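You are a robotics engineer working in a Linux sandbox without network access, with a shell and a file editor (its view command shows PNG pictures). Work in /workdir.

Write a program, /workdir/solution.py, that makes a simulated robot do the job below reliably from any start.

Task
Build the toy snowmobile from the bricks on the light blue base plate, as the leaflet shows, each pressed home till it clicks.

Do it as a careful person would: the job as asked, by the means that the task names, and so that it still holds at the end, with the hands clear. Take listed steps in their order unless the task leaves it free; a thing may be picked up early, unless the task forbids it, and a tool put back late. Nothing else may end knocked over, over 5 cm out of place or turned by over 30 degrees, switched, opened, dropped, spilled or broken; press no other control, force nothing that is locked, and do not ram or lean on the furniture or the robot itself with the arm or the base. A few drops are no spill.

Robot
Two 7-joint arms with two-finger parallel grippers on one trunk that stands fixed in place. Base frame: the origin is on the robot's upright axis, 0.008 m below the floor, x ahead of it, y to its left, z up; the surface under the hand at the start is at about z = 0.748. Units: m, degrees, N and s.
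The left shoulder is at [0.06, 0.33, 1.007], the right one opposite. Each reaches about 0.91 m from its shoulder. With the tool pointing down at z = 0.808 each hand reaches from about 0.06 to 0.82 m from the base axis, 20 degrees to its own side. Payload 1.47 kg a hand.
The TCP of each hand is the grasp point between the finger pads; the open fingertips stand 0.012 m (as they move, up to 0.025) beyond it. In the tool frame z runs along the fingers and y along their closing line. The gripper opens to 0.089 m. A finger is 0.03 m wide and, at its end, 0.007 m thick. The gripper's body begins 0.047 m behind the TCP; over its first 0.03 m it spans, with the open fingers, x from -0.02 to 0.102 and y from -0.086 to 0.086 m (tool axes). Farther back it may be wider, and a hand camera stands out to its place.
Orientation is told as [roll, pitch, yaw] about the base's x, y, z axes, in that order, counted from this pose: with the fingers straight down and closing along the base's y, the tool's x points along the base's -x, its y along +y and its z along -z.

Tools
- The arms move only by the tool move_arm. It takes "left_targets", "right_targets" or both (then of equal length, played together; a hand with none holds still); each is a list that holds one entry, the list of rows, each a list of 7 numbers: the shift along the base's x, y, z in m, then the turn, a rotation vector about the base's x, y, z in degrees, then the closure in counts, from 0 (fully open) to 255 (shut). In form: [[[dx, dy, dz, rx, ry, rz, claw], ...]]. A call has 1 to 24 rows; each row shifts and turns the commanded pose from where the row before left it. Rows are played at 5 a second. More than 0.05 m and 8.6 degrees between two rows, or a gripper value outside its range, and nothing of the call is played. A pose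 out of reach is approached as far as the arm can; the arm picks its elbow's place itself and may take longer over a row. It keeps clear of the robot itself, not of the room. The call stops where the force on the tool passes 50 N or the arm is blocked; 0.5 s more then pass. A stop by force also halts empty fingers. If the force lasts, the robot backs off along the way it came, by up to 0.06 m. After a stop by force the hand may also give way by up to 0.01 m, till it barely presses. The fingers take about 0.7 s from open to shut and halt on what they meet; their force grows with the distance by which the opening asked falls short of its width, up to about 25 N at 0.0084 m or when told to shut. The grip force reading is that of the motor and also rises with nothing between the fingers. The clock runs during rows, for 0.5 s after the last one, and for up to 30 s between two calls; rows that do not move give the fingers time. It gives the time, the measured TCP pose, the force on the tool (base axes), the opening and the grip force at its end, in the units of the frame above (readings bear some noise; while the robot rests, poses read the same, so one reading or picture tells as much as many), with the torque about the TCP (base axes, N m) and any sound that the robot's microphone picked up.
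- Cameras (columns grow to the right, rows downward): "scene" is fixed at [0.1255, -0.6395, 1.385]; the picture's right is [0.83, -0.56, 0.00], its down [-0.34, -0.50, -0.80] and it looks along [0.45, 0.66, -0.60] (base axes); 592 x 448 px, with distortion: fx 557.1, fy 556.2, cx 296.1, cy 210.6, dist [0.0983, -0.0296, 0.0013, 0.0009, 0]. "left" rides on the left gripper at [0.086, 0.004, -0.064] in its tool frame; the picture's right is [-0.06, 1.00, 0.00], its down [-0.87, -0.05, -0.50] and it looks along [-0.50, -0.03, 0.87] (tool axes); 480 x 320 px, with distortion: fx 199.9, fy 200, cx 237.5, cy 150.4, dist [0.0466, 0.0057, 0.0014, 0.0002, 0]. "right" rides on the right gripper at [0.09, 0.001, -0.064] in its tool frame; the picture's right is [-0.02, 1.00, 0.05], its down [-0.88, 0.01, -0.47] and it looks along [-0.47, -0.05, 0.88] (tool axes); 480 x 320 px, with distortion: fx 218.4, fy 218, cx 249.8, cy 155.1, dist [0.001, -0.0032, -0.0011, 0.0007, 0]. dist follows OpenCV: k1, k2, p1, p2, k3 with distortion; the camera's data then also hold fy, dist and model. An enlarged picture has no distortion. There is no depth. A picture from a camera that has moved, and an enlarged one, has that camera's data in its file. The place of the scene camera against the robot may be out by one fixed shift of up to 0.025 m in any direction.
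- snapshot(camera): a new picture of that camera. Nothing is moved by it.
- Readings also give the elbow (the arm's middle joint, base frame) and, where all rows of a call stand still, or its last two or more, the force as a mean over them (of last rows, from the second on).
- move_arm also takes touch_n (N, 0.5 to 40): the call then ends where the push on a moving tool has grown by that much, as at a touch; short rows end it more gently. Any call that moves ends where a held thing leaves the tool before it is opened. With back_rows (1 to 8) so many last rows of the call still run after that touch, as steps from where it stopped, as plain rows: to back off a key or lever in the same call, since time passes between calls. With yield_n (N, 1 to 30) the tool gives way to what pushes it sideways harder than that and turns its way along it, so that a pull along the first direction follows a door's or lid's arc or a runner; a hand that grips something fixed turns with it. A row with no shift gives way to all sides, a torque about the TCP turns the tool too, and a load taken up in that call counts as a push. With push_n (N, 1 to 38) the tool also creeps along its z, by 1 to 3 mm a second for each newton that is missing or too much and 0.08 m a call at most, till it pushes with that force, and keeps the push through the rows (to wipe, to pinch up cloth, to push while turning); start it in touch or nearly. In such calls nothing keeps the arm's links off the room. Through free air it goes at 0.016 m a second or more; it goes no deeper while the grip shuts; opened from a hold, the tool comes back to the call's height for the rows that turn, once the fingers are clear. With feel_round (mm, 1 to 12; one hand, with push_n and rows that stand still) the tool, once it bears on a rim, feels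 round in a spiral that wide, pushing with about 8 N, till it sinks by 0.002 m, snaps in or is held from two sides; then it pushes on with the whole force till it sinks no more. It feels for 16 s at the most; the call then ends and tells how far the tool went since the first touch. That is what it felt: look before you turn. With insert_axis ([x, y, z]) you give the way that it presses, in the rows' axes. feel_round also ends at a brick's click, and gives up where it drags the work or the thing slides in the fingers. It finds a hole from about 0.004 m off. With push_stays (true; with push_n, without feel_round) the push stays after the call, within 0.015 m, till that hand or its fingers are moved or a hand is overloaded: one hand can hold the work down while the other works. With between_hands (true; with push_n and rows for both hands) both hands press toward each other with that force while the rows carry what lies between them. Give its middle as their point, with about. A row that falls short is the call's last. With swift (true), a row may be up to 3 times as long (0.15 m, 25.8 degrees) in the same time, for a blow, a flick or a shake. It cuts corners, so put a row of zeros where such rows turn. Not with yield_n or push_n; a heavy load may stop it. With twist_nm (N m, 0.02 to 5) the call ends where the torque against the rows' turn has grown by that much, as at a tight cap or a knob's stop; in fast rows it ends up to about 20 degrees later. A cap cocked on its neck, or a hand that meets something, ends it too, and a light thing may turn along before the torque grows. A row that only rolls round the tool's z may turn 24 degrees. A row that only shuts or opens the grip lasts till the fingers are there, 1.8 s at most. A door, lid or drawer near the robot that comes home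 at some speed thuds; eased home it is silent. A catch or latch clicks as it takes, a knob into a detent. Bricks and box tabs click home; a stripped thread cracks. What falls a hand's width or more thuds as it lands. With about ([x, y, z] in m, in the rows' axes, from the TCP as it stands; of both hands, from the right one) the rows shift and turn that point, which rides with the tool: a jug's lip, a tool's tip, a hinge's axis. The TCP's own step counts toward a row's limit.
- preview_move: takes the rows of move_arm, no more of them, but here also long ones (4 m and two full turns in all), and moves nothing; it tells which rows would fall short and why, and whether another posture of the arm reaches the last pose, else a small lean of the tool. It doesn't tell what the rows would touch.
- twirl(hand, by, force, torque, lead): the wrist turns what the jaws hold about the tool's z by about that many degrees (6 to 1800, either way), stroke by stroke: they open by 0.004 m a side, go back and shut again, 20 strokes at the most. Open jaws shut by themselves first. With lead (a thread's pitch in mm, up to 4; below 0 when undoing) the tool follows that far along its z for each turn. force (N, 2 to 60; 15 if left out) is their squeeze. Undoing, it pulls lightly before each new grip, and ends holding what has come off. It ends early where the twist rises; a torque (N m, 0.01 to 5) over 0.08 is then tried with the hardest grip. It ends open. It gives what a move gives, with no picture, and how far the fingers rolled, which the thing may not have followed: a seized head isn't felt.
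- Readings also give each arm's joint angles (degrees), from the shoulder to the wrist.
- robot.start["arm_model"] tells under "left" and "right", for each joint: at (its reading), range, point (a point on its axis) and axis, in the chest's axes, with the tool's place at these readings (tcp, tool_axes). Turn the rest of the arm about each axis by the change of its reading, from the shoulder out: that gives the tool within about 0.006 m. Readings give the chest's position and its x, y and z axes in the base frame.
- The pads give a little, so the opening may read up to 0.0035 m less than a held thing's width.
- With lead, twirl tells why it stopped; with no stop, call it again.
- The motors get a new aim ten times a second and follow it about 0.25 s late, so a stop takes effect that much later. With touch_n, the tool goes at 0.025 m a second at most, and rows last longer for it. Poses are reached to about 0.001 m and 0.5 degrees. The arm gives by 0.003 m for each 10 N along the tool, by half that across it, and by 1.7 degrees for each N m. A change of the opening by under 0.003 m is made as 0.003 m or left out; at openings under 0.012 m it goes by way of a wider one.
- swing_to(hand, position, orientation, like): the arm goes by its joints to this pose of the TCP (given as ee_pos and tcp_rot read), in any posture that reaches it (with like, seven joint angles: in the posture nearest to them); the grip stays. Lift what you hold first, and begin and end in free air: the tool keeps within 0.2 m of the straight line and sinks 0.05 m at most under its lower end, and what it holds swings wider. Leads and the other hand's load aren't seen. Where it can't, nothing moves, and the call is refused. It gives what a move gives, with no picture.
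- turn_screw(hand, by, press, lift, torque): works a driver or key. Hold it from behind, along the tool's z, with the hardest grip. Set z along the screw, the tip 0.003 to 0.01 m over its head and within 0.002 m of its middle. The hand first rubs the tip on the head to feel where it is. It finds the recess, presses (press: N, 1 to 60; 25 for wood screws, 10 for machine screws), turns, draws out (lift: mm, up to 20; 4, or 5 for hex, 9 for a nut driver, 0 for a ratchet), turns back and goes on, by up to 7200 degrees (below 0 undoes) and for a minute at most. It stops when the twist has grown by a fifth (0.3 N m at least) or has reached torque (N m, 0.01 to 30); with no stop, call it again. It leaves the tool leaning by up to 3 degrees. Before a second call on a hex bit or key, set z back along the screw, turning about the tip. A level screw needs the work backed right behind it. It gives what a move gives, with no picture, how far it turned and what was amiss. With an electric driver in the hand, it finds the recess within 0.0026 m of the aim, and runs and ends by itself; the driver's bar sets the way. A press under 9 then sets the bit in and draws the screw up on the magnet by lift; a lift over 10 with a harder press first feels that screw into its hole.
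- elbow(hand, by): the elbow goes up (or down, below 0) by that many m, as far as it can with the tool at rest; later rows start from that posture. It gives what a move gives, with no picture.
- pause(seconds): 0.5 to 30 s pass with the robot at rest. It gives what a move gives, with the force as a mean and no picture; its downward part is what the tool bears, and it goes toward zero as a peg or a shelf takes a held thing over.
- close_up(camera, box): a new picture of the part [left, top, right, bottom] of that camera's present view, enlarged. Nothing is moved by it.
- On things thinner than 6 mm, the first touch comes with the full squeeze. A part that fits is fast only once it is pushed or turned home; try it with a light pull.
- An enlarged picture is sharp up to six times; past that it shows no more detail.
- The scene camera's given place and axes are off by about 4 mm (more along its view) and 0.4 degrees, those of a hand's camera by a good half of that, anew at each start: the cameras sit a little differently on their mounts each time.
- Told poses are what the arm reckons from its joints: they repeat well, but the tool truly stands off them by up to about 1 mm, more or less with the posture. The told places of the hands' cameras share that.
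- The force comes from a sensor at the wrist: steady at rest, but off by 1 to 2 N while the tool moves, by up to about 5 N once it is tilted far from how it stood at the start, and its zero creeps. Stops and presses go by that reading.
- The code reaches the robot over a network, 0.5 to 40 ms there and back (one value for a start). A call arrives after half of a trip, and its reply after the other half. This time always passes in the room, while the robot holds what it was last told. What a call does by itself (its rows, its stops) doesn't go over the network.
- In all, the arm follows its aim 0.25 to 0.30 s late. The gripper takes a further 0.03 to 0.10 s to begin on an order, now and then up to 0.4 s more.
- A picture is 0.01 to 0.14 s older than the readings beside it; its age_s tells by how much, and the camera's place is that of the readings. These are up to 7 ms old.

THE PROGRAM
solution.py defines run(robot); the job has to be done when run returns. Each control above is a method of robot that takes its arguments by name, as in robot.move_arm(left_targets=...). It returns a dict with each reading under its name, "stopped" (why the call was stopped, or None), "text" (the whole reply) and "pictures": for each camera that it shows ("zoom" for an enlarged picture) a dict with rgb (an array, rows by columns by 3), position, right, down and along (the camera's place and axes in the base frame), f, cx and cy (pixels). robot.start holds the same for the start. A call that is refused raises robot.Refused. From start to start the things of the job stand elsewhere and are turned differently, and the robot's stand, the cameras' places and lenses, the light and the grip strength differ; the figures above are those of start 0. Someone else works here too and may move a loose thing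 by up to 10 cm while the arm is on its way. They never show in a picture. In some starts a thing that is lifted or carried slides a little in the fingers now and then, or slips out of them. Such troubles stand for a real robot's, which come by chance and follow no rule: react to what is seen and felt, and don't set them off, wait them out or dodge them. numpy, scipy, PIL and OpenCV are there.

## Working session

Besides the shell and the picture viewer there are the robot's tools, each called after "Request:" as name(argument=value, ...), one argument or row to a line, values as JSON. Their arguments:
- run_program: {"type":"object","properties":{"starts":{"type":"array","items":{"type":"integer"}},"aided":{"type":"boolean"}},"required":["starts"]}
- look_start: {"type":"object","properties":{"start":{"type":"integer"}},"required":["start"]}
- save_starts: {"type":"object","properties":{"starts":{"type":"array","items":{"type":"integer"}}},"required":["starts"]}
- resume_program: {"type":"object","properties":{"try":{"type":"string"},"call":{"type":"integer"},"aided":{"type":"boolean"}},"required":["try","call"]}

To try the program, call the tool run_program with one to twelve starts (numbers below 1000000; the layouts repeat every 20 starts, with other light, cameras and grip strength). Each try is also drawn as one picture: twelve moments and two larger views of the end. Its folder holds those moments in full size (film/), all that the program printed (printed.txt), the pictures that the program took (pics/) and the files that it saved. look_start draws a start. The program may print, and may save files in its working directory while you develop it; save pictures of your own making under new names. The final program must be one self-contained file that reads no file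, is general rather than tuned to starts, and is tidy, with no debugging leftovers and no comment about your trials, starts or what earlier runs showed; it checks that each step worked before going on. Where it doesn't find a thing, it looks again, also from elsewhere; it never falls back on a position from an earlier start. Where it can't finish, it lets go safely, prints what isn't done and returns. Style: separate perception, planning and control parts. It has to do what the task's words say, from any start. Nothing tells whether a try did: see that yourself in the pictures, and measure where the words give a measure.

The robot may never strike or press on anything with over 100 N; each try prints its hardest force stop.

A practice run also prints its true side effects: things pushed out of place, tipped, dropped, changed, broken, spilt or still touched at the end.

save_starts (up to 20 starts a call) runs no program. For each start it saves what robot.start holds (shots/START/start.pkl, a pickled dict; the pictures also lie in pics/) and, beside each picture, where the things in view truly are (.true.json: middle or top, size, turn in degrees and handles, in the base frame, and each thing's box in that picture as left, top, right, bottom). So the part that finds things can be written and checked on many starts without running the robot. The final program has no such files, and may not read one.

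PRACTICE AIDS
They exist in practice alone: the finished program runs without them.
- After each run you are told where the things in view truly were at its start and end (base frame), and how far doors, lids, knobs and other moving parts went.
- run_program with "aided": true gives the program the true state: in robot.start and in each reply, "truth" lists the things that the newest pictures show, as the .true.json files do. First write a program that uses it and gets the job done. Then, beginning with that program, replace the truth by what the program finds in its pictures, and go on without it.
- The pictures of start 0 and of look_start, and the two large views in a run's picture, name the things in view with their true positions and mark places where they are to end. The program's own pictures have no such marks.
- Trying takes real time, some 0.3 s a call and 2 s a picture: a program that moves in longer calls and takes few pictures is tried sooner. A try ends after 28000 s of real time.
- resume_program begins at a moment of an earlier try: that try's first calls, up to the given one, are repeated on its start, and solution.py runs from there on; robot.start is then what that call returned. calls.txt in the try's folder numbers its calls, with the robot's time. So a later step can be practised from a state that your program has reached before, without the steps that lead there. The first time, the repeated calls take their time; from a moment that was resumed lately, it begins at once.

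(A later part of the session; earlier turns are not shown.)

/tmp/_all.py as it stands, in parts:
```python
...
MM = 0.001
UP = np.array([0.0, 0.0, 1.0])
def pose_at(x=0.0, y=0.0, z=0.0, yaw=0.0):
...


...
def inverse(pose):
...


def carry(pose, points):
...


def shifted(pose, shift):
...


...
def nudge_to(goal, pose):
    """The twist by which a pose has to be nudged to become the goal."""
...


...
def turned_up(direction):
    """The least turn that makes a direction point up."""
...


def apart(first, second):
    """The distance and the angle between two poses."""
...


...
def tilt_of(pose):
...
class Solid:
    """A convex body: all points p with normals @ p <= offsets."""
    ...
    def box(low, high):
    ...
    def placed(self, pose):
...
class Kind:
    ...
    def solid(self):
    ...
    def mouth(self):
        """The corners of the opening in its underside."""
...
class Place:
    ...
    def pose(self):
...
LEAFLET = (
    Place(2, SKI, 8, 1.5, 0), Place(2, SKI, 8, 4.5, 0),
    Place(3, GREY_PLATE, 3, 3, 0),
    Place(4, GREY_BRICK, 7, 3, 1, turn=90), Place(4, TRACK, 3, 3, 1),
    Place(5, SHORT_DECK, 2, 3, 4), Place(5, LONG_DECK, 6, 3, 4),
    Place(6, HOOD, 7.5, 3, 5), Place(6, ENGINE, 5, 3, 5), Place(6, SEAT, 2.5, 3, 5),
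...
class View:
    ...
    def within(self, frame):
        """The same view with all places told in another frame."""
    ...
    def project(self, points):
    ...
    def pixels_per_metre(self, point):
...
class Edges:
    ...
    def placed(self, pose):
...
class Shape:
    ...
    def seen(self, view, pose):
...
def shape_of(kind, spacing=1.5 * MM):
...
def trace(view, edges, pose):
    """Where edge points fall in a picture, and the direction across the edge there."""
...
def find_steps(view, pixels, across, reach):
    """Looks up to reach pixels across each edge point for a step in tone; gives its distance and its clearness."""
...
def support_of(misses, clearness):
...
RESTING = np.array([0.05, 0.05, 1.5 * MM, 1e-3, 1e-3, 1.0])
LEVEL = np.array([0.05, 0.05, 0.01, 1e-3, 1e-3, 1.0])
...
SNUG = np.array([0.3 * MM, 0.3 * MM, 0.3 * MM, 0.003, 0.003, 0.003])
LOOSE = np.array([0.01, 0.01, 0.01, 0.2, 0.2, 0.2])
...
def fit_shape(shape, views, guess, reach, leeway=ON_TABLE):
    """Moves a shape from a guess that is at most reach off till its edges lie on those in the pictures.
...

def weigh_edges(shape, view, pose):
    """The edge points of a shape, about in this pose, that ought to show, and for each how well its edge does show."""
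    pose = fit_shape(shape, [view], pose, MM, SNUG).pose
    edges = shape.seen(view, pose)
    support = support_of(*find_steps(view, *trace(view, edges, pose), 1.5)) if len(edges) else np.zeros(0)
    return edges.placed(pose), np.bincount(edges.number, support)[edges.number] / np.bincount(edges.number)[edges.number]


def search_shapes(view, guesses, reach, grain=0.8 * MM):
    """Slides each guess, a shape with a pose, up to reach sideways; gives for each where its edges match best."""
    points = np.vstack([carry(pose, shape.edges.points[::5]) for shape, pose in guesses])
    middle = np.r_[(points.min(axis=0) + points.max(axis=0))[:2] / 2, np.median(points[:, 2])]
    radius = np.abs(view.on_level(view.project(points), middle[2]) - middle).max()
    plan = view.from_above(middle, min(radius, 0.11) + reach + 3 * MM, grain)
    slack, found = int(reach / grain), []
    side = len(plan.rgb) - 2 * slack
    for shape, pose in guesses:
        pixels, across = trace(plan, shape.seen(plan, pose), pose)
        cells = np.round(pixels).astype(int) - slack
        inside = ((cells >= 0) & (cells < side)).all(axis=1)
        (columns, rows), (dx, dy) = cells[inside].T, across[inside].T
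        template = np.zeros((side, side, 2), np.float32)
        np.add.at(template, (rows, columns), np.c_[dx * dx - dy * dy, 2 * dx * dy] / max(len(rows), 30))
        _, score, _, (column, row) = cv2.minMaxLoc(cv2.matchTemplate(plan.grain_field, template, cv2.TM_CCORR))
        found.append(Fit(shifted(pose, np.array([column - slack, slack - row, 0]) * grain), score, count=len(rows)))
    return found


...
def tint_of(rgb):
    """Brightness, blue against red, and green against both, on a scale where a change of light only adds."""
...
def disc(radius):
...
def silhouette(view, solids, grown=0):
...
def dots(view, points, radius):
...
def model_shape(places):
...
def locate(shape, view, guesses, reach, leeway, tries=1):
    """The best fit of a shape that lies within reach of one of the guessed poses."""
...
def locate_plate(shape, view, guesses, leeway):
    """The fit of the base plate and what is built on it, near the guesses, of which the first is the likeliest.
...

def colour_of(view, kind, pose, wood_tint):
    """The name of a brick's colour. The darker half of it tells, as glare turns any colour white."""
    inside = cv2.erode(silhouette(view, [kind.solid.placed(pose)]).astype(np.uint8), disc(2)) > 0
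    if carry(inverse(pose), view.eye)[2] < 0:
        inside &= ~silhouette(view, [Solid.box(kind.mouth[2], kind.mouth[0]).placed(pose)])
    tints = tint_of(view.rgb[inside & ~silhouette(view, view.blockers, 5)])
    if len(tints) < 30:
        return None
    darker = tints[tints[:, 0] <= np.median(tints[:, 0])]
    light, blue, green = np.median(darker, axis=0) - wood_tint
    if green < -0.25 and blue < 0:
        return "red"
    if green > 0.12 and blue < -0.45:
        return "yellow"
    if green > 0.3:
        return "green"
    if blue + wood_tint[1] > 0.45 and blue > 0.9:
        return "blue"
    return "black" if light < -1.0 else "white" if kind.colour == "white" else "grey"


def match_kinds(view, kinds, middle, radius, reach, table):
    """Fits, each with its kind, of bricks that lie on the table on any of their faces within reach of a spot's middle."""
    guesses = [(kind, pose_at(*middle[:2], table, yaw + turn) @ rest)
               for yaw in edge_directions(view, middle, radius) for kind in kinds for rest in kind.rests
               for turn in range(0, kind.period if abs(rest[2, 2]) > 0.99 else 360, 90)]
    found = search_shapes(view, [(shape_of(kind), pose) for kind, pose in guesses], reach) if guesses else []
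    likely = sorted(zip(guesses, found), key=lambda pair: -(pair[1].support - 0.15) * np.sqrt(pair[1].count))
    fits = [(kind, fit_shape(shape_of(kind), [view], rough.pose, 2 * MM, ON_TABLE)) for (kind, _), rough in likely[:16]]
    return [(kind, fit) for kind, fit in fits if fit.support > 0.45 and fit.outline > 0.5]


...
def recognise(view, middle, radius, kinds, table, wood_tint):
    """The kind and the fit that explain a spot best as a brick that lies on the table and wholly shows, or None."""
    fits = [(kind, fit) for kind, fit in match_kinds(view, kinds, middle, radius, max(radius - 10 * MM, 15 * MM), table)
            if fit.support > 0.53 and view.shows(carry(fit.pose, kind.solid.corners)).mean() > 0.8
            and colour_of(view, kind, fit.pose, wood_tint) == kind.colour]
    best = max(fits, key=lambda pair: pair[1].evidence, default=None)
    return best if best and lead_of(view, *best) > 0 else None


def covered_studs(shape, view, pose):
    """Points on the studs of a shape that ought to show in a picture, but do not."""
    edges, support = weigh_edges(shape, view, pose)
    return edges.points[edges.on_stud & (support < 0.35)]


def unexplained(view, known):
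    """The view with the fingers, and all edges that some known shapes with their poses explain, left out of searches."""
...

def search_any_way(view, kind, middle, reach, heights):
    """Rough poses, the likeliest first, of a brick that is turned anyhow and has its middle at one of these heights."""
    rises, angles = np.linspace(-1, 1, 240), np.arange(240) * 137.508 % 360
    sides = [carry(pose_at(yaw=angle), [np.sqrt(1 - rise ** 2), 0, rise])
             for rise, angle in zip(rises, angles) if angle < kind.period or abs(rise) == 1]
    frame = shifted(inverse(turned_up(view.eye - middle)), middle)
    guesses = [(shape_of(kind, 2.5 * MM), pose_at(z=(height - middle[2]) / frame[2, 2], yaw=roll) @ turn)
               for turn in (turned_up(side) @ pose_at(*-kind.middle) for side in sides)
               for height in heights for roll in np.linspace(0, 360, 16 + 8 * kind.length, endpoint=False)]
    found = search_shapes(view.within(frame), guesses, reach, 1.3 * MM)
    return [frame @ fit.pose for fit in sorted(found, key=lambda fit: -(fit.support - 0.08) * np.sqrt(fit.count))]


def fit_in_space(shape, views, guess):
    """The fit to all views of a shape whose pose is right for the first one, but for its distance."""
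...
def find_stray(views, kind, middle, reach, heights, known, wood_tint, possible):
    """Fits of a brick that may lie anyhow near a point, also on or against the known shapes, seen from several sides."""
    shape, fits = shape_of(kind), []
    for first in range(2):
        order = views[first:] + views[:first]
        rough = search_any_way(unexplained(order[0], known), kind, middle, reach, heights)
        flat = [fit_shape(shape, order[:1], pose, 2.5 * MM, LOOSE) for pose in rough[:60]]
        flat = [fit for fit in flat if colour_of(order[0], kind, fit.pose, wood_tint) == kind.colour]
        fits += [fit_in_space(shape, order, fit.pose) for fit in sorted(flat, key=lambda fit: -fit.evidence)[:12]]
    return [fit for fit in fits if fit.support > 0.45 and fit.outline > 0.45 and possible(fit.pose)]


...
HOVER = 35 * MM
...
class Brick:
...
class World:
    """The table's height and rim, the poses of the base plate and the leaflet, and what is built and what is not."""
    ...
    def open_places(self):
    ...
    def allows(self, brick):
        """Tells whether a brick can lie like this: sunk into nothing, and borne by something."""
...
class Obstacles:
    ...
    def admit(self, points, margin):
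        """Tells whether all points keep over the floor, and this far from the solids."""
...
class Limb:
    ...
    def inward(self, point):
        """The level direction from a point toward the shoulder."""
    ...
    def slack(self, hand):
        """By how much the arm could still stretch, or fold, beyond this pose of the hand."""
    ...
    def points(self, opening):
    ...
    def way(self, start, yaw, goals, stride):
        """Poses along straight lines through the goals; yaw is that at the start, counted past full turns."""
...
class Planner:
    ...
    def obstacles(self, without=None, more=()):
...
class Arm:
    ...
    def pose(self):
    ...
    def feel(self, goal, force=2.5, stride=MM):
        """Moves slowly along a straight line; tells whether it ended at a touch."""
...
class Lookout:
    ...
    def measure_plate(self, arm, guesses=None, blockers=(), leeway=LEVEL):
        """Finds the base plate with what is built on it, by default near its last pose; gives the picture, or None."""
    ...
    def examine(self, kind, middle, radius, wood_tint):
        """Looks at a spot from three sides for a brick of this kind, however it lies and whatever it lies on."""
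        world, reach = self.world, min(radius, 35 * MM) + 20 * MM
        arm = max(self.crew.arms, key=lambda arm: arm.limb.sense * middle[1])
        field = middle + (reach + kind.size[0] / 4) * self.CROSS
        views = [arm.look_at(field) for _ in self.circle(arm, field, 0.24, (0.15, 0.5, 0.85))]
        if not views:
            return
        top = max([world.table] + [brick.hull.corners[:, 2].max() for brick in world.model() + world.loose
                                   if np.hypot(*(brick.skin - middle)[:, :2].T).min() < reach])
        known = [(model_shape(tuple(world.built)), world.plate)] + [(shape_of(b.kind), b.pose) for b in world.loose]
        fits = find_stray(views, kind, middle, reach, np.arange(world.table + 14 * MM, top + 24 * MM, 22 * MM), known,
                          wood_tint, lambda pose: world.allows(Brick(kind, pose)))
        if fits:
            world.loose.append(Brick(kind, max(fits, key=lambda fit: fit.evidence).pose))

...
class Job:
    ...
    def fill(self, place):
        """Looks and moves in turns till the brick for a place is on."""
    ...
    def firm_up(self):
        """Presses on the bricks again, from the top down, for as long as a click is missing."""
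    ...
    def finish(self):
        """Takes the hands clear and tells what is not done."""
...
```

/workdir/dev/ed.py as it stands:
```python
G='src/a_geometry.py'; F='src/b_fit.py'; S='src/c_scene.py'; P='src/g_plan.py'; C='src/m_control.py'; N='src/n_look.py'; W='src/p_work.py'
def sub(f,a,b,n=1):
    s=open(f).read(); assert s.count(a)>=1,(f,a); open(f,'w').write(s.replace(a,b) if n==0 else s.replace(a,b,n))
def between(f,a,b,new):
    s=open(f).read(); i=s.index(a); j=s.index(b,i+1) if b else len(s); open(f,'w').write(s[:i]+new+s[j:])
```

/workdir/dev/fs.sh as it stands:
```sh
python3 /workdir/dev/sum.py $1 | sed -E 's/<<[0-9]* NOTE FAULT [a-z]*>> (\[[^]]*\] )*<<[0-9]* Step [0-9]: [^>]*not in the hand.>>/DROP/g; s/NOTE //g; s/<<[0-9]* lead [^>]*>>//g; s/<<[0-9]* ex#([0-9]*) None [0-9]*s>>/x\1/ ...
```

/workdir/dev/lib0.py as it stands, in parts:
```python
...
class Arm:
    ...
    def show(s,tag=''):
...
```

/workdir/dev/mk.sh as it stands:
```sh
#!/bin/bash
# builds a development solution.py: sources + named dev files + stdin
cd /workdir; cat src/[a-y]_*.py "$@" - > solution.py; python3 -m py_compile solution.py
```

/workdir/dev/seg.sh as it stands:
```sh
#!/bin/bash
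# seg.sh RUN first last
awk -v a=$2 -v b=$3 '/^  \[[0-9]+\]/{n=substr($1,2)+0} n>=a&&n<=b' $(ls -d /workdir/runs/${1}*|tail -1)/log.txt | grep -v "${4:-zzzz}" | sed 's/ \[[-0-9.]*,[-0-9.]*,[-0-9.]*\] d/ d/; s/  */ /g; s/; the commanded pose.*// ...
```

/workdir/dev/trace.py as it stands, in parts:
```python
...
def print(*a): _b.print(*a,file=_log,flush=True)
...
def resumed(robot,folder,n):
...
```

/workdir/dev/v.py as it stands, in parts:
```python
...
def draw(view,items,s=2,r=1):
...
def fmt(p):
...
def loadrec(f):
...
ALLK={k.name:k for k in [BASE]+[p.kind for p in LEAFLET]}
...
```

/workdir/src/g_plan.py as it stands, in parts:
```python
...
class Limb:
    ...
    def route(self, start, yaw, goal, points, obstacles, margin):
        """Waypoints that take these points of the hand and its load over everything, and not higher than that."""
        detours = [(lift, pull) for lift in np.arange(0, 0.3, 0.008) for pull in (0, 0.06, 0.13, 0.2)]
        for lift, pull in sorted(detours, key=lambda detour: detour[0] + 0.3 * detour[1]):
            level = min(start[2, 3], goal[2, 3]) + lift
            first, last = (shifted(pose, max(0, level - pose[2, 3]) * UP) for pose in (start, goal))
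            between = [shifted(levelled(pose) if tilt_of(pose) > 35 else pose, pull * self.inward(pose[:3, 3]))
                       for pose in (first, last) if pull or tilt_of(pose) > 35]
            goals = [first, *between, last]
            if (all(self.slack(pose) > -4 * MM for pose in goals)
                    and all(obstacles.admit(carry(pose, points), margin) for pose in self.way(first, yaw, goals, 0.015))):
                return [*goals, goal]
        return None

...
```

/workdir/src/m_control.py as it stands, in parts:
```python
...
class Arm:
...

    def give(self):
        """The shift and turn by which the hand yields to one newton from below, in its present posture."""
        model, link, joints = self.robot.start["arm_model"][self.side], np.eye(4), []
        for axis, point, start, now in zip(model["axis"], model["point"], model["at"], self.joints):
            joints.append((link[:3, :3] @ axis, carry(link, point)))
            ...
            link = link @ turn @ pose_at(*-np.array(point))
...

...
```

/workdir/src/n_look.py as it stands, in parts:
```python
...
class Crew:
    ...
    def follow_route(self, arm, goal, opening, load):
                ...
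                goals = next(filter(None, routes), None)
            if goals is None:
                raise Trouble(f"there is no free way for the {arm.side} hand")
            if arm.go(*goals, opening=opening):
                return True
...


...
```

View /tmp/a.png

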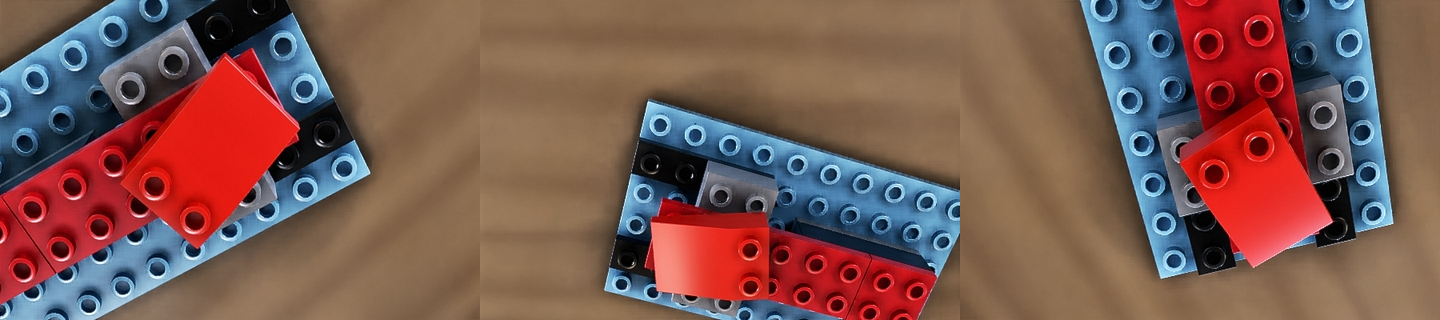

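```bash
cd /workdir && cat > dev/stray.py <<'E'
def loadex(run,n):
    run=glob.glob(f'/workdir/runs/{run}*')[0]
    v,d=loadrec(f'{run}/ex{n:03d}.pkl'); views=[v]+[loadrec(f'{run}/ex{n+i:03d}.pkl')[0] for i in (1,2)]
    w=World(); w.table,w.plate,w.board,b,l=d['w']; w.built=[LEAFLET[i] for i in b]; w.loose=[Brick(ALLK[k],p) for k,p in l]
    known=[(model_shape(tuple(w.built)), w.plate)] + [(shape_of(b.kind), b.pose) for b in w.loose]
    return views,d,w,ALLK[d['kind']],known
E
cat > /tmp/t.py <<'E'
exec(open('/workdir/dev/v.py').read()); exec(open('/workdir/dev/stray.py').read())
views,d,w,kind,known=loadex('033_start28',263); sh=shape_of(kind)
best=None
for dz in (-2,0,2):
  for yaw in (82,86,90):
    g=pose_at(0.672,-0.234,0.7885+dz*MM,yaw)
    f=locate(sh,views[0],[g],8*MM,LOOSE); f=fit_in_space(sh,views,f.pose)
    if best is None or f.support>best.support: best=f
print(fmt(best.pose),best.support,best.outline,w.allows(Brick(kind,best.pose)),[colour_of(v,kind,best.pose,d['wood']) for v in views])
print([round(fit_shape(sh,[v],best.pose,0.7*MM,SNUG).support,2) for v in views], 'middle',carry(best.pose,kind.middle))
for first in range(3):
    u=unexplained(views[first],known)
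    rough=search_any_way(u,kind,d['middle'],d['reach'],d['heights'])
    near=[(i,round(apart(p,best.pose)[1])) for i,p in enumerate(rough) if apart(p,best.pose)[1]<20 and np.linalg.norm(views[first].project(p[:3,3])-views[first].project(best.pose[:3,3]))<25]
    print(first,near[:5], 'lateral',np.round(carry(inverse(shifted(inverse(turned_up(views[first].eye-d['middle'])),d['middle'])),carry(best.pose,kind.middle))*1000))
E
python3 /tmp/t.py
```

```text
[ 672.53 -233.49  787.72] [ 0.32 -0.9  86.31] 0.7498523358664723 0.7339170269207705 True ['red', 'red', 'red']
[np.float64(0.67), np.float64(0.79), np.float64(0.79)] middle [ 0.6723 -0.2384  0.7989]
0 [(474, 14), (542, 14), (629, 10), (681, 17), (682, 6)] lateral [-13.  -7.  48.]
1 [(509, 13), (546, 4), (568, 5), (724, 13), (776, 17)] lateral [-33.   3.  38.]
2 [(321, 11), (408, 11), (425, 7), (480, 7), (534, 12)] lateral [-15.  13.  47.]
```

```bash
cd /workdir && cat >> /tmp/t.py <<'E'
ims=[]
for first in range(3):
    u=unexplained(views[first],known); middle=d['middle']
    frame = shifted(inverse(turned_up(u.eye - middle)), middle)
    f=search_shapes(u.within(frame),[(shape_of(kind,2.5*MM),inverse(frame)@best.pose)],5*MM,1.3*MM)[0]
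    rough=search_any_way(u,kind,d['middle'],d['reach'],d['heights'])
    g=search_shapes(u.within(frame),[(shape_of(kind,2.5*MM),inverse(frame)@p) for p in (rough[0],rough[59])],5*MM,1.3*MM)
    print(first,f.support,f.count,[(x.support,x.count) for x in g])
    im=draw(views[first],[(sh,rough[0]),(sh,rough[20])],s=1); im[~u.known]//=3; ims.append(im)
cv2.imwrite('/tmp/a.png',np.hstack(ims))
E
python3 /tmp/t.py | tail -3
```

```text
0 0.5093532800674438 157 [(0.44014808535575867, 112), (0.5785301327705383, 209)]
1 0.5256143808364868 141 [(0.38844987750053406, 90), (0.2756413221359253, 205)]
2 0.5684002041816711 140 [(0.5247681736946106, 233), (0.32755324244499207, 87)]
```

View /tmp/a.png

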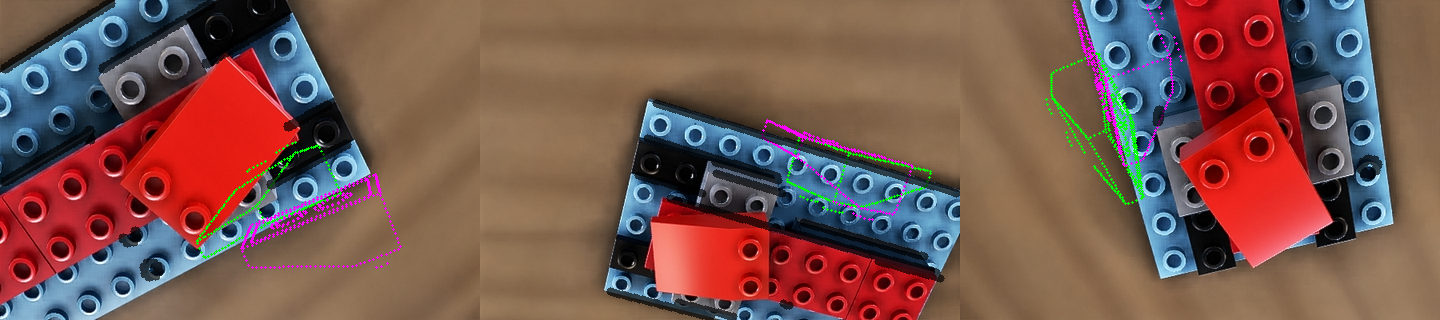

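```bash
cd /workdir && cat > /tmp/t.py <<'E'
exec(open('/workdir/dev/v.py').read()); exec(open('/workdir/dev/stray.py').read())
for run,n in (('033_start28',263),('033_start28',331),('033_start28',244),('033_start28',150),('033_start25',83),('033_start25',159),('033_start25',235),('033_start25',263)):
    views,d,w,kind,known=loadex(run,n)
    sh,p=known[0]
    fs=[locate_plate(sh,v,[p],LEVEL) for v in views]
    print(run,n,[(np.round(nudge_to(f.pose,p)[:3]*1000,1).tolist(),round(f.support,2),f.count) for f in fs])
E
python3 /tmp/t.py; dev/seg.sh 033_start28 678 715 | grep -a '^ plate'
```

```text
033_start28 263 [([1.7, 2.1, 1.4], np.float64(0.64), 1746), ([2.1, 2.5, 1.1], np.float64(0.68), 2224), ([2.3, 2.0, 1.4], np.float64(0.74), 1357)]
033_start28 331 [([1.9, 1.8, 0.7], np.float64(0.65), 1815), ([2.2, 2.3, 0.5], np.float64(0.68), 2274), ([2.5, 1.7, 0.8], np.float64(0.74), 1387)]
033_start28 244 [([2.0, 2.0, 0.7], np.float64(0.67), 2352), ([2.1, 2.5, 0.9], np.float64(0.67), 2563), ([2.3, 1.7, 0.7], np.float64(0.73), 1847)]
033_start28 150 [([-0.3, -0.5, 0.3], np.float64(0.66), 1930), ([-0.1, -0.1, -0.1], np.float64(0.72), 2335), ([0.2, -0.6, 0.2], np.float64(0.75), 1489)]
033_start25 83 [([0.4, -0.5, 0.2], np.float64(0.85), 1822), ([0.3, -1.0, 0.0], np.float64(0.86), 1382), ([0.4, -0.4, 0.2], np.float64(0.9), 1539)]
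033_start25 159 [([0.6, 0.0, -0.0], np.float64(0.84), 1396), ([0.5, -0.3, -0.1], np.float64(0.83), 1138), ([0.5, 0.0, 0.2], np.float64(0.89), 1197)]
033_start25 235 [([0.8, -0.6, -0.1], np.float64(0.74), 2253), ([0.5, -0.7, -0.3], np.float64(0.73), 1747), ([0.8, -0.4, 0.3], np.float64(0.76), 1979)]
033_start25 263 [([-1.6, -0.6, 0.2], np.float64(0.74), 582), ([-2.0, -0.6, -0.3], np.float64(0.91), 328), ([-2.1, -0.1, -0.1], np.float64(0.88), 901)]
 plate [ 655.66 -268.4 746.15] [-0.02 0. 67.94] s0.68 o0.69 n2243 moved 0.9
 plate [ 654.21 -271.72 744.54] [-0.04 -0.03 67.71] s0.65 o0.71 n2233 moved 4.0
 plate [ 656.13 -268.83 745.36] [-0. -0. 68.] s0.69 o0.77 n2574 moved 3.6
 plate [ 653.98 -270.87 744.2 ] [-0.01 -0.02 67.69] s0.63 o0.74 n1542 moved 3.2
```

```bash
cd /workdir && python3 - <<'E'
exec(open('dev/ed.py').read())
between(F,"def weigh_edges","def search_shapes","")
between(S,"def covered_studs","def search_any_way",'''def weigh_edges(shape, view, pose):
    """The edge points of a shape, about in this pose, that ought to show, and for each how well its edge does show."""
    pose = locate(shape, view, [pose], 4 * MM, RESTING).pose
    edges = shape.seen(view, pose)
    support = support_of(*find_steps(view, *trace(view, edges, pose), 1.5)) if len(edges) else np.zeros(0)
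    return edges.placed(pose), np.bincount(edges.number, support)[edges.number] / np.bincount(edges.number)[edges.number]


def covered_studs(shape, view, pose):
    """Points on the studs of a shape that ought to show in a picture, but do not."""
    edges, support = weigh_edges(shape, view, pose)
    return edges.points[edges.on_stud & (support < 0.35)]


def unexplained(view, kind, known, wood_tint):
    """The view in which searches keep to a kind's colour, and off the fingers and the edges of known shapes with poses."""
    coloured = (has_colour(tint_of(view.rgb), kind, wood_tint) & ~silhouette(view, view.blockers, 5)).astype(np.uint8)
    left = cv2.dilate(cv2.morphologyEx(coloured, cv2.MORPH_OPEN, disc(1)), disc(10)) > 0
    for shape, pose in known:
        edges, support = weigh_edges(shape, view, pose)
        left &= ~dots(view, edges.points[support > 0.6], 2 * MM * view.pixels_per_metre(pose[:3, 3]))
    return replace(view, blockers=[], known=left)


''')
between(S,"def colour_of","def match_kinds",'''def has_colour(tints, kind, wood_tint):
    """Tells for each tint whether it may be that of this kind of brick."""
    light, blue, green = np.moveaxis(tints - wood_tint, -1, 0)
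    tests = {"red": (green < -0.25) & (blue < 0), "yellow": (green > 0.12) & (blue < -0.45), "green": green > 0.3,
             "blue": (tints[..., 1] > 0.45) & (blue > 0.9), "black": light < -1.0}
    return np.select(list(tests.values()), [colour == kind.colour for colour in tests], kind.colour not in tests)


def looks_like(view, kind, pose, wood_tint):
    """Tells whether a brick in this pose has its kind's colour. Its darker half tells, as glare turns any colour white."""
    inside = cv2.erode(silhouette(view, [kind.solid.placed(pose)]).astype(np.uint8), disc(2)) > 0
    if carry(inverse(pose), view.eye)[2] < 0:
        inside &= ~silhouette(view, [Solid.box(kind.mouth[2], kind.mouth[0]).placed(pose)])
    tints = tint_of(view.rgb[inside & ~silhouette(view, view.blockers, 5)])
    return len(tints) >= 30 and has_colour(np.median(tints[tints[:, 0] <= np.median(tints[:, 0])], axis=0), kind, wood_tint)


''')
sub(S,"colour_of(view, kind, fit.pose, wood_tint) == kind.colour","looks_like(view, kind, fit.pose, wood_tint)")
sub(S,"colour_of(order[0], kind, fit.pose, wood_tint) == kind.colour","looks_like(order[0], kind, fit.pose, wood_tint)")
sub(S,"unexplained(order[0], known)","unexplained(order[0], kind, known, wood_tint)")
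sub(N,'''        if not views:
            return
        top =''','''        if not views:
            return
        self.measure_plate(arm)
        top =''')
E
cat > dev/t_stray.py <<'E'
exec(open('/workdir/dev/v.py').read()); exec(open('/workdir/dev/stray.py').read())
for a in sys.argv[1:]:
    run,ns=a.split(':')
    for n in map(int,ns.split(',')):
        views,d,w,kind,known=loadex(run,n); t=time.process_time()
        f=locate_plate(known[0][0],views[-1],[w.plate],LEVEL)
        if f.support>0.5 and f.count>250: w.plate=f.pose
        r=find_stray(views,kind,d['middle'],d['reach'],d['heights'],known,d['wood'],lambda p:w.allows(Brick(kind,p)))
        f=max(r,key=lambda f:f.evidence,default=None)
        print(run,n,kind.name,np.round(d['middle'][:2]*1000),len(r),f and f'{np.round(carry(f.pose,kind.middle)*1000)} tilt{tilt_of(f.pose):.0f} s{f.support:.2f} o{f.outline:.2f}',f'{time.process_time()-t:.0f}s',flush=True)
E
export OMP_NUM_THREADS=1 OPENBLAS_NUM_THREADS=1
python3 dev/t_stray.py 033_start28:263,266,331,244,150,60,63,92 032_start25:53,118,159,196,222,245,268,340 > /tmp/o1 & python3 dev/t_stray.py 033_start25:54,83,86,89,123,126,159,208,235,238,263 032_start25:381,513,536,575 > /tmp/o2; wait; cat /tmp/o1 /tmp/o2
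```

```text
Still running in the background as job /tmp/bash_jobs.1000/dad09a238602 (pid 6928).
```

```bash
cat /tmp/o1 /tmp/o2 | cut -c5-
```

```text
start28 263 red 2x3 slope [ 694. -241.] 5 [ 672. -238.  799.] tilt1 s0.75 o0.73 110s
start28 266 red 2x3 slope [ 675. -202.] 0 None 84s
start28 331 red 2x3 slope [ 691. -242.] 3 [ 672. -238.  799.] tilt1 s0.75 o0.73 106s
start28 244 red 2x6 plate [ 677. -263.] 15 [ 662. -254.  786.] tilt1 s0.85 o0.77 114s
start28 150 grey 2x4 brick [ 677. -242.] 3 [ 669. -240.  773.] tilt0 s0.85 o0.78 49s
start28 60 black 1x4 plate [644. 293.] 4 [644. 295. 749.] tilt2 s0.71 o0.81 25s
start28 63 black 1x4 plate [ 701. -234.] 13 [ 699. -233.  761.] tilt1 s0.70 o0.71 25s
start28 92 black 1x4 plate [ 629. -241.] 14 [ 626. -245.  761.] tilt1 s0.69 o0.74 24s
start25 53 black 1x4 plate [315.  62.] 5 [311.  60. 749.] tilt156 s0.78 o0.77 45s
start25 118 black 1x4 plate [306.  50.] 7 [311.  60. 750.] tilt157 s0.78 o0.76 44s
start25 159 black 1x4 plate [ 378. -568.] 0 None 21s
start25 196 black 1x4 plate [317.  62.] 8 [311.  60. 750.] tilt157 s0.79 o0.78 46s
start25 222 black 1x4 plate [392. 264.] 0 None 25s
start25 245 black 1x4 plate [393. 263.] 0 None 26s
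start25 268 black 1x4 plate [393. 263.] 0 None 26s
start25 340 black 1x4 plate [392. 264.] 9 [393. 263. 750.] tilt127 s0.60 o0.60 26s
start25 54 black 1x4 plate [472. -51.] 16 [471. -53. 759.] tilt6 s0.66 o0.69 26s
start25 83 black 1x4 plate [395.  -5.] 2 [388.   3. 758.] tilt86 s0.67 o0.71 45s
start25 86 black 1x4 plate [959. 165.] 0 None 20s
start25 89 black 1x4 plate [ 376. -599.] 0 None 23s
start25 123 black 1x4 plate [767.  97.] 0 None 41s
start25 126 black 1x4 plate [ 379. -571.] 0 None 22s
start25 159 black 1x4 plate [400.  -0.] 1 [388.   4. 758.] tilt85 s0.70 o0.74 36s
start25 208 grey 2x4 plate [373. -67.] 17 [372. -71. 759.] tilt0 s0.83 o0.71 45s
start25 235 grey 2x4 brick [391. -14.] 1 [386. -25. 772.] tilt12 s0.88 o0.81 49s
start25 238 grey 2x4 brick [389. -40.] 7 [386. -25. 772.] tilt12 s0.87 o0.82 50s
start25 263 black 2x4 brick [282. -92.] 24 [275. -71. 757.] tilt175 s0.84 o0.81 26s
start25 381 black 1x4 plate [325. 272.] 4 [328. 272. 751.] tilt90 s0.66 o0.73 24s
start25 513 black 2x4 brick [ 493. -529.] 24 [ 493. -528.  756.] tilt180 s0.88 o0.86 27s
start25 536 black 2x4 brick [ 394. -389.] 5 [ 398. -398.  776.] tilt90 s0.69 o0.72 28s
start25 575 red 2x2 plate [ 464. -176.] 23 [ 473. -177.  755.] tilt22 s0.72 o0.74 10s
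```

```bash
cd /workdir && dev/mk.sh dev/trace.py dev/fault.py <<'E'
FAULTS={k:'model' if k%2 else 'seat' for k in range(6,13)}
E
```

```text
(no output)
```

Request:
run_program(
  starts=[30,33],
)

```text
start 30: the program ran to its end; ended at 1236 s after 692 calls; force stops 0; side effects: none; picture: runs/034_start30/film.png
truly, at the start (base frame, m): light blue base plate middle [0.605, -0.07, 0.741], turned -169.0 degrees; black one-by-four building plate middle [0.488, 0.208, 0.741], turned 111.0 degrees; black one-by-four building plate middle [0.581, -0.205, 0.741], turned -112.0 degrees; grey two-by-four building plate middle [0.704, 0.242, 0.741], turned -74.0 degrees; black two-by-four brick middle [0.688, -0.278, 0.747], turned 96.0 degrees; grey two-by-four brick middle [0.715, 0.147, 0.747], turned 114.0 degrees; red two-by-six building plate middle [0.564, 0.186, 0.741], turned 64.0 degrees; red two-by-two building plate middle [0.473, -0.266, 0.741], turned 114.0 degrees; black two-by-three brick middle [0.505, 0.297, 0.747], turned 25.0 degrees; red two-by-two brick middle [0.491, 0.065, 0.747], turned 83.0 degrees; red two-by-three sloped brick middle [0.785, 0.038, 0.747], turned -28.0 degrees; white two-by-two sloped brick middle [0.589, 0.113, 0.747], turned 114.0 degrees; green two-by-two brick middle [0.636, -0.341, 0.747], turned 97.0 degrees; yellow two-by-two brick middle [0.496, -0.211, 0.747], turned -120.0 degrees
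truly, at the end (base frame, m): light blue base plate middle [0.6, -0.065, 0.741], turned -169.0 degrees; black one-by-four building plate middle [0.642, -0.032, 0.747], turned 11.0 degrees; black one-by-four building plate middle [0.651, -0.079, 0.747], turned -169.0 degrees; grey two-by-four building plate middle [0.568, -0.071, 0.747], turned -169.0 degrees; black two-by-four brick middle [0.568, -0.071, 0.76], turned -169.0 degrees; grey two-by-four brick middle [0.631, -0.059, 0.76], turned 101.0 degrees; red two-by-six building plate middle [0.615, -0.062, 0.773], turned 11.0 degrees; red two-by-two building plate middle [0.552, -0.074, 0.773], turned 101.0 degrees; black two-by-three brick middle [0.56, -0.072, 0.786], turned -169.0 degrees; red two-by-two brick middle [0.6, -0.065, 0.786], turned 101.0 degrees; red two-by-three sloped brick middle [0.639, -0.057, 0.786], turned 11.0 degrees; white two-by-two sloped brick middle [0.793, -0.249, 0.742], turned 81.0 degrees; green two-by-two brick middle [0.568, -0.071, 0.805], turned 101.0 degrees; yellow two-by-two brick middle [0.538, -0.269, 0.747], turned -168.0 degrees; yellow peg middle [0.595, -0.603, 0.744], turned -79.0 degrees; leaflet middle [0.924, 0.049, 0.868], turned -90.0 degrees

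start 33: the program ran to its end; ended at 1210 s after 723 calls; force stops 0; side effects: none; picture: runs/034_start33/film.png
truly, at the start (base frame, m): light blue base plate middle [0.602, -0.198, 0.754], turned -38.0 degrees; black one-by-four building plate middle [0.692, 0.214, 0.754], turned 99.0 degrees; black one-by-four building plate middle [0.421, 0.129, 0.754], turned -131.0 degrees; grey two-by-four building plate middle [0.398, -0.112, 0.754], turned -69.0 degrees; black two-by-four brick middle [0.449, -0.333, 0.76], turned 50.0 degrees; grey two-by-four brick middle [0.481, 0.14, 0.76], turned 93.0 degrees; red two-by-six building plate middle [0.374, 0.246, 0.754], turned 95.0 degrees; red two-by-two building plate middle [0.33, -0.132, 0.754], turned 119.0 degrees; black two-by-three brick middle [0.584, 0.101, 0.76], turned 118.0 degrees; red two-by-two brick middle [0.36, 0.066, 0.76], turned 80.0 degrees; red two-by-three sloped brick middle [0.561, 0.228, 0.76], turned -173.0 degrees; white two-by-two sloped brick middle [0.467, -0.086, 0.76], turned 112.0 degrees; green two-by-two brick middle [0.638, 0.071, 0.76], turned 83.0 degrees; yellow two-by-two brick middle [0.338, -0.263, 0.76], turned -85.0 degrees
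truly, at the end (base frame, m): light blue base plate middle [0.593, -0.201, 0.754], turned -37.0 degrees; black one-by-four building plate middle [0.54, -0.192, 0.76], turned 143.0 degrees; black one-by-four building plate middle [0.569, -0.153, 0.76], turned 143.0 degrees; grey two-by-four building plate middle [0.619, -0.221, 0.76], turned -37.0 degrees; grey two-by-four brick middle [0.568, -0.182, 0.773], turned 53.0 degrees; red two-by-six building plate middle [0.58, -0.192, 0.786], turned -37.0 degrees; red two-by-two building plate middle [0.631, -0.23, 0.786], turned 53.0 degrees; black two-by-three brick middle [0.625, -0.226, 0.799], turned 143.0 degrees; red two-by-two brick middle [0.593, -0.201, 0.799], turned 143.0 degrees; red two-by-three sloped brick middle [0.561, -0.177, 0.799], turned 143.0 degrees; white two-by-two sloped brick middle [0.58, -0.192, 0.818], turned 143.0 degrees; green two-by-two brick middle [0.619, -0.221, 0.818], turned 143.0 degrees; yellow two-by-two brick middle [0.619, -0.221, 0.837], turned -127.0 degrees; yellow peg middle [0.461, -0.566, 0.756], turned -107.0 degrees; white peg tub middle [0.36, -0.68, 0.769], turned -60.0 degrees; purple peg middle [0.579, -0.632, 0.756], turned -155.0 degrees
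```

```bash
cd /workdir && dev/fs.sh 034
```

```text
## 034_start30 clicks 11  | bla1x4p R@77 g tC | bla1x4p L@112 g tC | gre2x4p L@148 g tC | gre2x4b L@183 gC | bla2x4b R@206 gC | red2x2p R@230 gC | red2x6p L@251 DROP <<295 ex#105 h37 tilt1 s0.82 114s>> | red2x6p R@295 tC | red2x3s L~@313 | red2x3s L@327 DROP | red2x3s R~@347 <<347 tilt 154>101 lean 60>45 w32>> | red2x3s R~@378 <<378 tilt 90>25 lean 0>65 w32>> | red2x3s R@407 gC | red2x2b L@433 DROP <<473 ex#184 h43 tilt1 s0.77 32s>> | red2x2b R@473 tC | bla2x3b L@488 DROP | bla2x3b R~@510 <<510 tilt 180>93 lean 22>65 w32>> | bla2x3b L~@540 <<540 tilt 90>25 lean 0>65 w32>> | bla2x3b L@564 gC | gre2x2b R@590 DROP <<635 ex#251 h62 tilt4 s0.79 38s>> | gre2x2b R@635 tC | whi2x2s L@650 DROP | whi2x2s R~@681 <<681 tilt 139>42 lean 32>65 w32>> <<692 there is no free way for the right hand.>> <<692 there is no free way for the right hand.>> <<692 there is no free way for the right hand.>> <<692 there is no free way for the right hand.>> <<692 there is no free way for the right hand.>> <<692 there is no free way for the right hand.>> <<692 there is no free way for the right hand.>> <<692 there is no free way for the right hand.>> <<692 there is no free way for the right hand.>> <<692 there is no free way for the right hand.>> <<692 there is no free way for the right hand.>> <<692 there is no free way for the right hand.>> <<692 there is no free way for the right hand.>> <<692 there is no free way for the right hand.>> <<692 there is no free way for the right hand.>> <<692 Stopping: the white 2x2 slope could not be put on.>>
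## 034_start33 clicks 13  | bla1x4p R@68 g tC | bla1x4p L@109 g tC | gre2x4p R@143 <<151 grey 2x4 plate is not where it was.>> | gre2x4p R@170 g tC | gre2x4b R@214 gC | bla2x4b R@235 gC | red2x2p R@258 gC | red2x6p R@281 DROP <<323 ex#128 h37 tilt0 s0.88 122s>> | red2x6p R@323 tC | red2x3s L@342 <<350 fault travel there is no free way for the left hand>> <<350 FAULT model>> gC | red2x2b R@372 DROP | red2x2b R~@387 <<387 tilt 180>108 lean 32>40 w32>> | red2x2b R~@425 <<425 tilt 90>45 lean 0>45 w32>> | red2x2b R@444 gC | bla2x3b R@474 DROP | bla2x3b R~@492 <<492 tilt 90>40 lean 0>50 w48>> | bla2x3b R@526 gC | gre2x2b R@558 DROP <<598 ex#237 h63 tilt11 s0.80 39s>> | gre2x2b R@598 gC | whi2x2s R@621 DROP | whi2x2s R@636 gC | yel2x2b R@662 DROP <<703 ex#274 h82 tilt1 s0.83 51s>> | yel2x2b R@703 tC
```

```bash
cd /workdir && grep -a -A16 '^===== white 2x2 slope R' runs/034_start30/log.txt | cut -c1-250; grep -a '^board' runs/034_start30/log.txt;  grep -a '^missing' runs/034_start30/log.txt | tail -1 | cut -c1-400
```

```text
===== white 2x2 slope R final=False cost 2.9 hold [ 10.09   0.   -26.16] [180.    73.26   0.  ] from [ 795.07 -241.53  750.97] [180.    41.26  81.02] to [ 697.42 -184.47  746.12] [ 0.   41.74 60.  ] T1315
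NOTE tilt 139>42 lean 32>65 w32
  [685] l [ 300.2  449.9 1020.2] [0.1,-0.2,66.6] d[ 0.2 -0.1  0.2] F[-0.2,-0.5,-0.2] w88.8   
  [686] r [ 500.1 -300.1  980.4] [0.1,0.1,-36.0] d[ 0.1 -0.1  0.4] F[0.5,0.1,-0.3] w48.3   
  swing r [ 44.  -8. -39.]
   swung [4.0, -5.8, -0.1, 121.3, 0.2, 64.5, -140.3]
  [688] r [ 684.3 -277.2  866.9] [0.0,-20.1,169.6] d[0. 0. 0.] F[-0.1,-0.4,-0.2] w48.3  STOP ['right hand out of reach,approached as far as the arm can: row 24 (row 24: the arm is stretched; short by 0.008 m and 5.0 degrees)']
  [689] r [ 684.3 -277.2  867.3] [0.0,-20.1,169.7] d[0.  0.  0.4] F[0.1,-0.5,0.2] w48.3   
  [690] r [ 683.4 -277.4  878.6] [0.0,-20.1,169.2] d[0. 0. 0.] F[-0.1,-0.4,0.3] w48.3  STOP ['right hand out of reach,approached as far as the arm can: row 2 (row 2: the arm is stretched; short by 0.012 m and 0.0 degrees)']
  [691] r [ 682.3 -277.6  890.1] [-0.2,-19.8,169.8] d[0. 0. 0.] F[0.1,-0.1,0.3] w48.3  STOP ['right hand out of reach,approached as far as the arm can: row 2 (row 2: the arm is stretched; short by 0.012 m and 0.0 degrees)']
  [692] r [ 681.5 -277.4  892.8] [-0.1,-19.8,169.7] d[0. 0. 0.] F[0.0,-0.3,0.4] w48.3  STOP ['right hand out of reach,approached as far as the arm can: row 1 (row 1: the arm is stretched; short by 0.01 m and 0.0 degrees)']
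Step 7: there is no free way for the right hand.
Step 7: there is no free way for the right hand.
Step 7: there is no free way for the right hand.
Step 7: there is no free way for the right hand.
Step 7: there is no free way for the right hand.
Step 7: there is no free way for the right hand.
board [828.    48.   734.09] [0. 0. 0.] s0.68 o0.00 n0 0.8s
missing [] clutter [[538.0, -7.0, 49.0], [493.0, -586.0, 189.0], [723.0, -637.0, 85.0], [596.0, -599.0, 94.0], [723.0, 222.0, 87.0], [542.0, -10.0, 39.0], [732.0, -613.0, 57.0]]
```

```bash
cd /workdir && python3 - <<'E'
exec(open('dev/ed.py').read())
sub(P,'''        detours = [(lift, pull) for lift in np.arange(0, 0.3, 0.008) for pull in (0, 0.06, 0.13, 0.2)]
''','''        detours, least = product(np.arange(0, 0.3, 0.008), (0, 0.06, 0.13, 0.2)), min(self.slack(start), 0) - 4 * MM
''')
between(P,"            if (all(self.slack(pose) > -4 * MM for pose in goals)","                return [*goals, goal]",'''            poses = self.way(first, yaw, goals, 0.015)
            if min(map(self.slack, poses)) > least and all(obstacles.admit(carry(pose, points), margin) for pose in poses):
''')
sub(N,'''            if goals is None:
                raise''','''            if goals is None:
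                arm.back_off()
                raise''')
sub(C,'''    def give(self):''','''    def back_off(self):
        """Feels its way up and toward the shoulder, which frees a hand that is hemmed in or at the end of its reach."""
        self.feel(shifted(self.aim, HOVER * (UP + 0.5 * self.limb.inward(self.aim[:3, 3]))), 4, 4 * MM)

    def give(self):''')
E
ls runs/034_start30/state*; dev/mk.sh dev/trace.py <<'E'
def _run(robot):
    job=resumed(robot,'034_start30',684)
    for p in job.world.open_places(): job.fill(p)
    job.crew.ear.home-=1; job.crew.ear.booked-=1
    job.firm_up()
    job.finish()
E
```

```text
runs/034_start30/state114.pkl
runs/034_start30/state150.pkl
runs/034_start30/state185.pkl
runs/034_start30/state208.pkl
runs/034_start30/state232.pkl
runs/034_start30/state253.pkl
runs/034_start30/state297.pkl
runs/034_start30/state315.pkl
runs/034_start30/state327.pkl
runs/034_start30/state353.pkl
runs/034_start30/state381.pkl
runs/034_start30/state410.pkl
runs/034_start30/state435.pkl
runs/034_start30/state475.pkl
runs/034_start30/state490.pkl
runs/034_start30/state515.pkl
runs/034_start30/state543.pkl
runs/034_start30/state569.pkl
runs/034_start30/state592.pkl
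runs/034_start30/state637.pkl
runs/034_start30/state652.pkl
runs/034_start30/state684.pkl
runs/034_start30/state80.pkl
```

Request:
resume_program(
  try="034_start30",
  call=684,
)

```text
start 30: the program ran to its end; ended at 1381 s after 97 calls; force stops 0; side effects: none; picture: runs/035_start30/film.png
truly, at the start (base frame, m): light blue base plate middle [0.605, -0.07, 0.741], turned -169.0 degrees; black one-by-four building plate middle [0.488, 0.208, 0.741], turned 111.0 degrees; black one-by-four building plate middle [0.581, -0.205, 0.741], turned -112.0 degrees; grey two-by-four building plate middle [0.704, 0.242, 0.741], turned -74.0 degrees; black two-by-four brick middle [0.688, -0.278, 0.747], turned 96.0 degrees; grey two-by-four brick middle [0.715, 0.147, 0.747], turned 114.0 degrees; red two-by-six building plate middle [0.564, 0.186, 0.741], turned 64.0 degrees; red two-by-two building plate middle [0.473, -0.266, 0.741], turned 114.0 degrees; black two-by-three brick middle [0.505, 0.297, 0.747], turned 25.0 degrees; red two-by-two brick middle [0.491, 0.065, 0.747], turned 83.0 degrees; red two-by-three sloped brick middle [0.785, 0.038, 0.747], turned -28.0 degrees; white two-by-two sloped brick middle [0.589, 0.113, 0.747], turned 114.0 degrees; green two-by-two brick middle [0.636, -0.341, 0.747], turned 97.0 degrees; yellow two-by-two brick middle [0.496, -0.211, 0.747], turned -120.0 degrees
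truly, at the end (base frame, m): light blue base plate middle [0.599, -0.066, 0.741], turned -170.0 degrees; black one-by-four building plate middle [0.642, -0.034, 0.747], turned 10.0 degrees; black one-by-four building plate middle [0.651, -0.081, 0.747], turned -170.0 degrees; grey two-by-four building plate middle [0.568, -0.072, 0.747], turned -170.0 degrees; black two-by-four brick middle [0.568, -0.072, 0.76], turned -170.0 degrees; grey two-by-four brick middle [0.631, -0.06, 0.76], turned 100.0 degrees; red two-by-six building plate middle [0.615, -0.063, 0.773], turned 10.0 degrees; red two-by-two building plate middle [0.552, -0.075, 0.773], turned 100.0 degrees; black two-by-three brick middle [0.56, -0.073, 0.786], turned -170.0 degrees; red two-by-two brick middle [0.599, -0.066, 0.786], turned 100.0 degrees; red two-by-three sloped brick middle [0.639, -0.059, 0.786], turned 10.0 degrees; white two-by-two sloped brick middle [0.615, -0.063, 0.805], turned 10.0 degrees; green two-by-two brick middle [0.568, -0.072, 0.805], turned 100.0 degrees; yellow two-by-two brick middle [0.568, -0.072, 0.824], turned -170.0 degrees; white peg tub middle [0.478, -0.605, 0.755], turned -112.0 degrees; yellow peg middle [0.595, -0.603, 0.744], turned -79.0 degrees
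```

```bash
cd /workdir && dev/fs.sh 035; tail -3 runs/035_start30/log.txt | cut -c1-200; cat dev/leafall.py | head -30; ls shots | head -30; ls /workdir
```

```text
## 035_start30 clicks 2  | whi2x2s R~@0 <<0 tilt 139>42 lean 32>65 w32>> | whi2x2s R@19 gC | yel2x2b R@43 gC t t
  [96] r [606.5 -56.7 860.5] [0.1,0.2,100.3] d[-0.1 -0.2 -0.3] F[0.5,0.2,-0.3] w50.4   
All bricks look home, but not each of them was heard to click.
  [97] r [ 299.9 -450.  1019.6] [-0.1,-0.1,47.3] d[-0.1  0.  -0.4] F[0.2,0.1,-0.4] w50.4   
import cv2,numpy as np,json,pickle
ref=cv2.imread('pics/leaf.png')
small=cv2.resize(ref,(280,198),interpolation=cv2.INTER_AREA)
sift=cv2.AffineFeature_create(cv2.SIFT_create())
k0,d0=sift.detectAndCompute(cv2.cvtColor(cv2.resize(small,None,fx=2,fy=2),cv2.COLOR_BGR2GRAY),None)
s2=cv2.SIFT_create()
boxes={}
out=np.zeros((5*297,4*420,3),np.uint8)
for i in range(20):
    im=cv2.imread(f'shots/{i}/pics/000_scene.png')
    k1,d1=s2.detectAndCompute(cv2.cvtColor(cv2.resize(im,None,fx=2,fy=2,interpolation=cv2.INTER_CUBIC),cv2.COLOR_BGR2GRAY),None)
    m=cv2.BFMatcher().match(d1,d0)
    m=sorted(m,key=lambda a:a.distance)[:200]
    a=np.float32([k0[x.trainIdx].pt for x in m])*0.75; b=np.float32([k1[x.queryIdx].pt for x in m])/2
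    H,inl=cv2.findHomography(a,b,cv2.RANSAC,2)
    c=cv2.perspectiveTransform(np.float32([[[0,0],[420,0],[420,297],[0,297]]]),H)[0]
    print(i,inl.sum(),c.round().tolist())
    boxes[i]=c.tolist()
    out[(i//4)*297:(i//4+1)*297,(i%4)*420:(i%4+1)*420]=cv2.warpPerspective(im,H,(420,297),flags=cv2.INTER_CUBIC|cv2.WARP_INVERSE_MAP)
cv2.imwrite('pics/a.png',out)
json.dump(boxes,open('dev/leafboxes.json','w'))
0
1
10
11
12
13
14
15
16
17
18
19
2
3
4
5
6
7
8
9
__pycache__
dev
keep
pics
runs
shots
solution.py
src
start0
```

```bash
cd /workdir && sed -e "s#for i in range(20):#import glob\nfs=list({f.split('_start')[1].split('/')[0]:f for f in sorted(glob.glob('runs/*/start.pkl'))}.values())[-16:]\nout=out[:4*297]\nfor i in range(16):#" -e "s#im=cv2.imread(f'shots.*#im=np.ascontiguousarray(pickle.load(open(fs[i],'rb'))['pictures']['scene']['rgb'][...,::-1])#" -e "s#print(i,inl.sum(),c.round().tolist())#print(fs[i][9:16],inl.sum(),end='; ')#" -e '/json.dump/d' dev/leafall.py > /tmp/l.py && python3 /tmp/l.py
```

```text
start23 19; start24 51; start25 6; start28 35; start29 53; start27 111; start30 115; start31 65; start32 106; start33 68; start34 26; start35 95; start36 100; start39 87; start40 89; start37 27; 
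```

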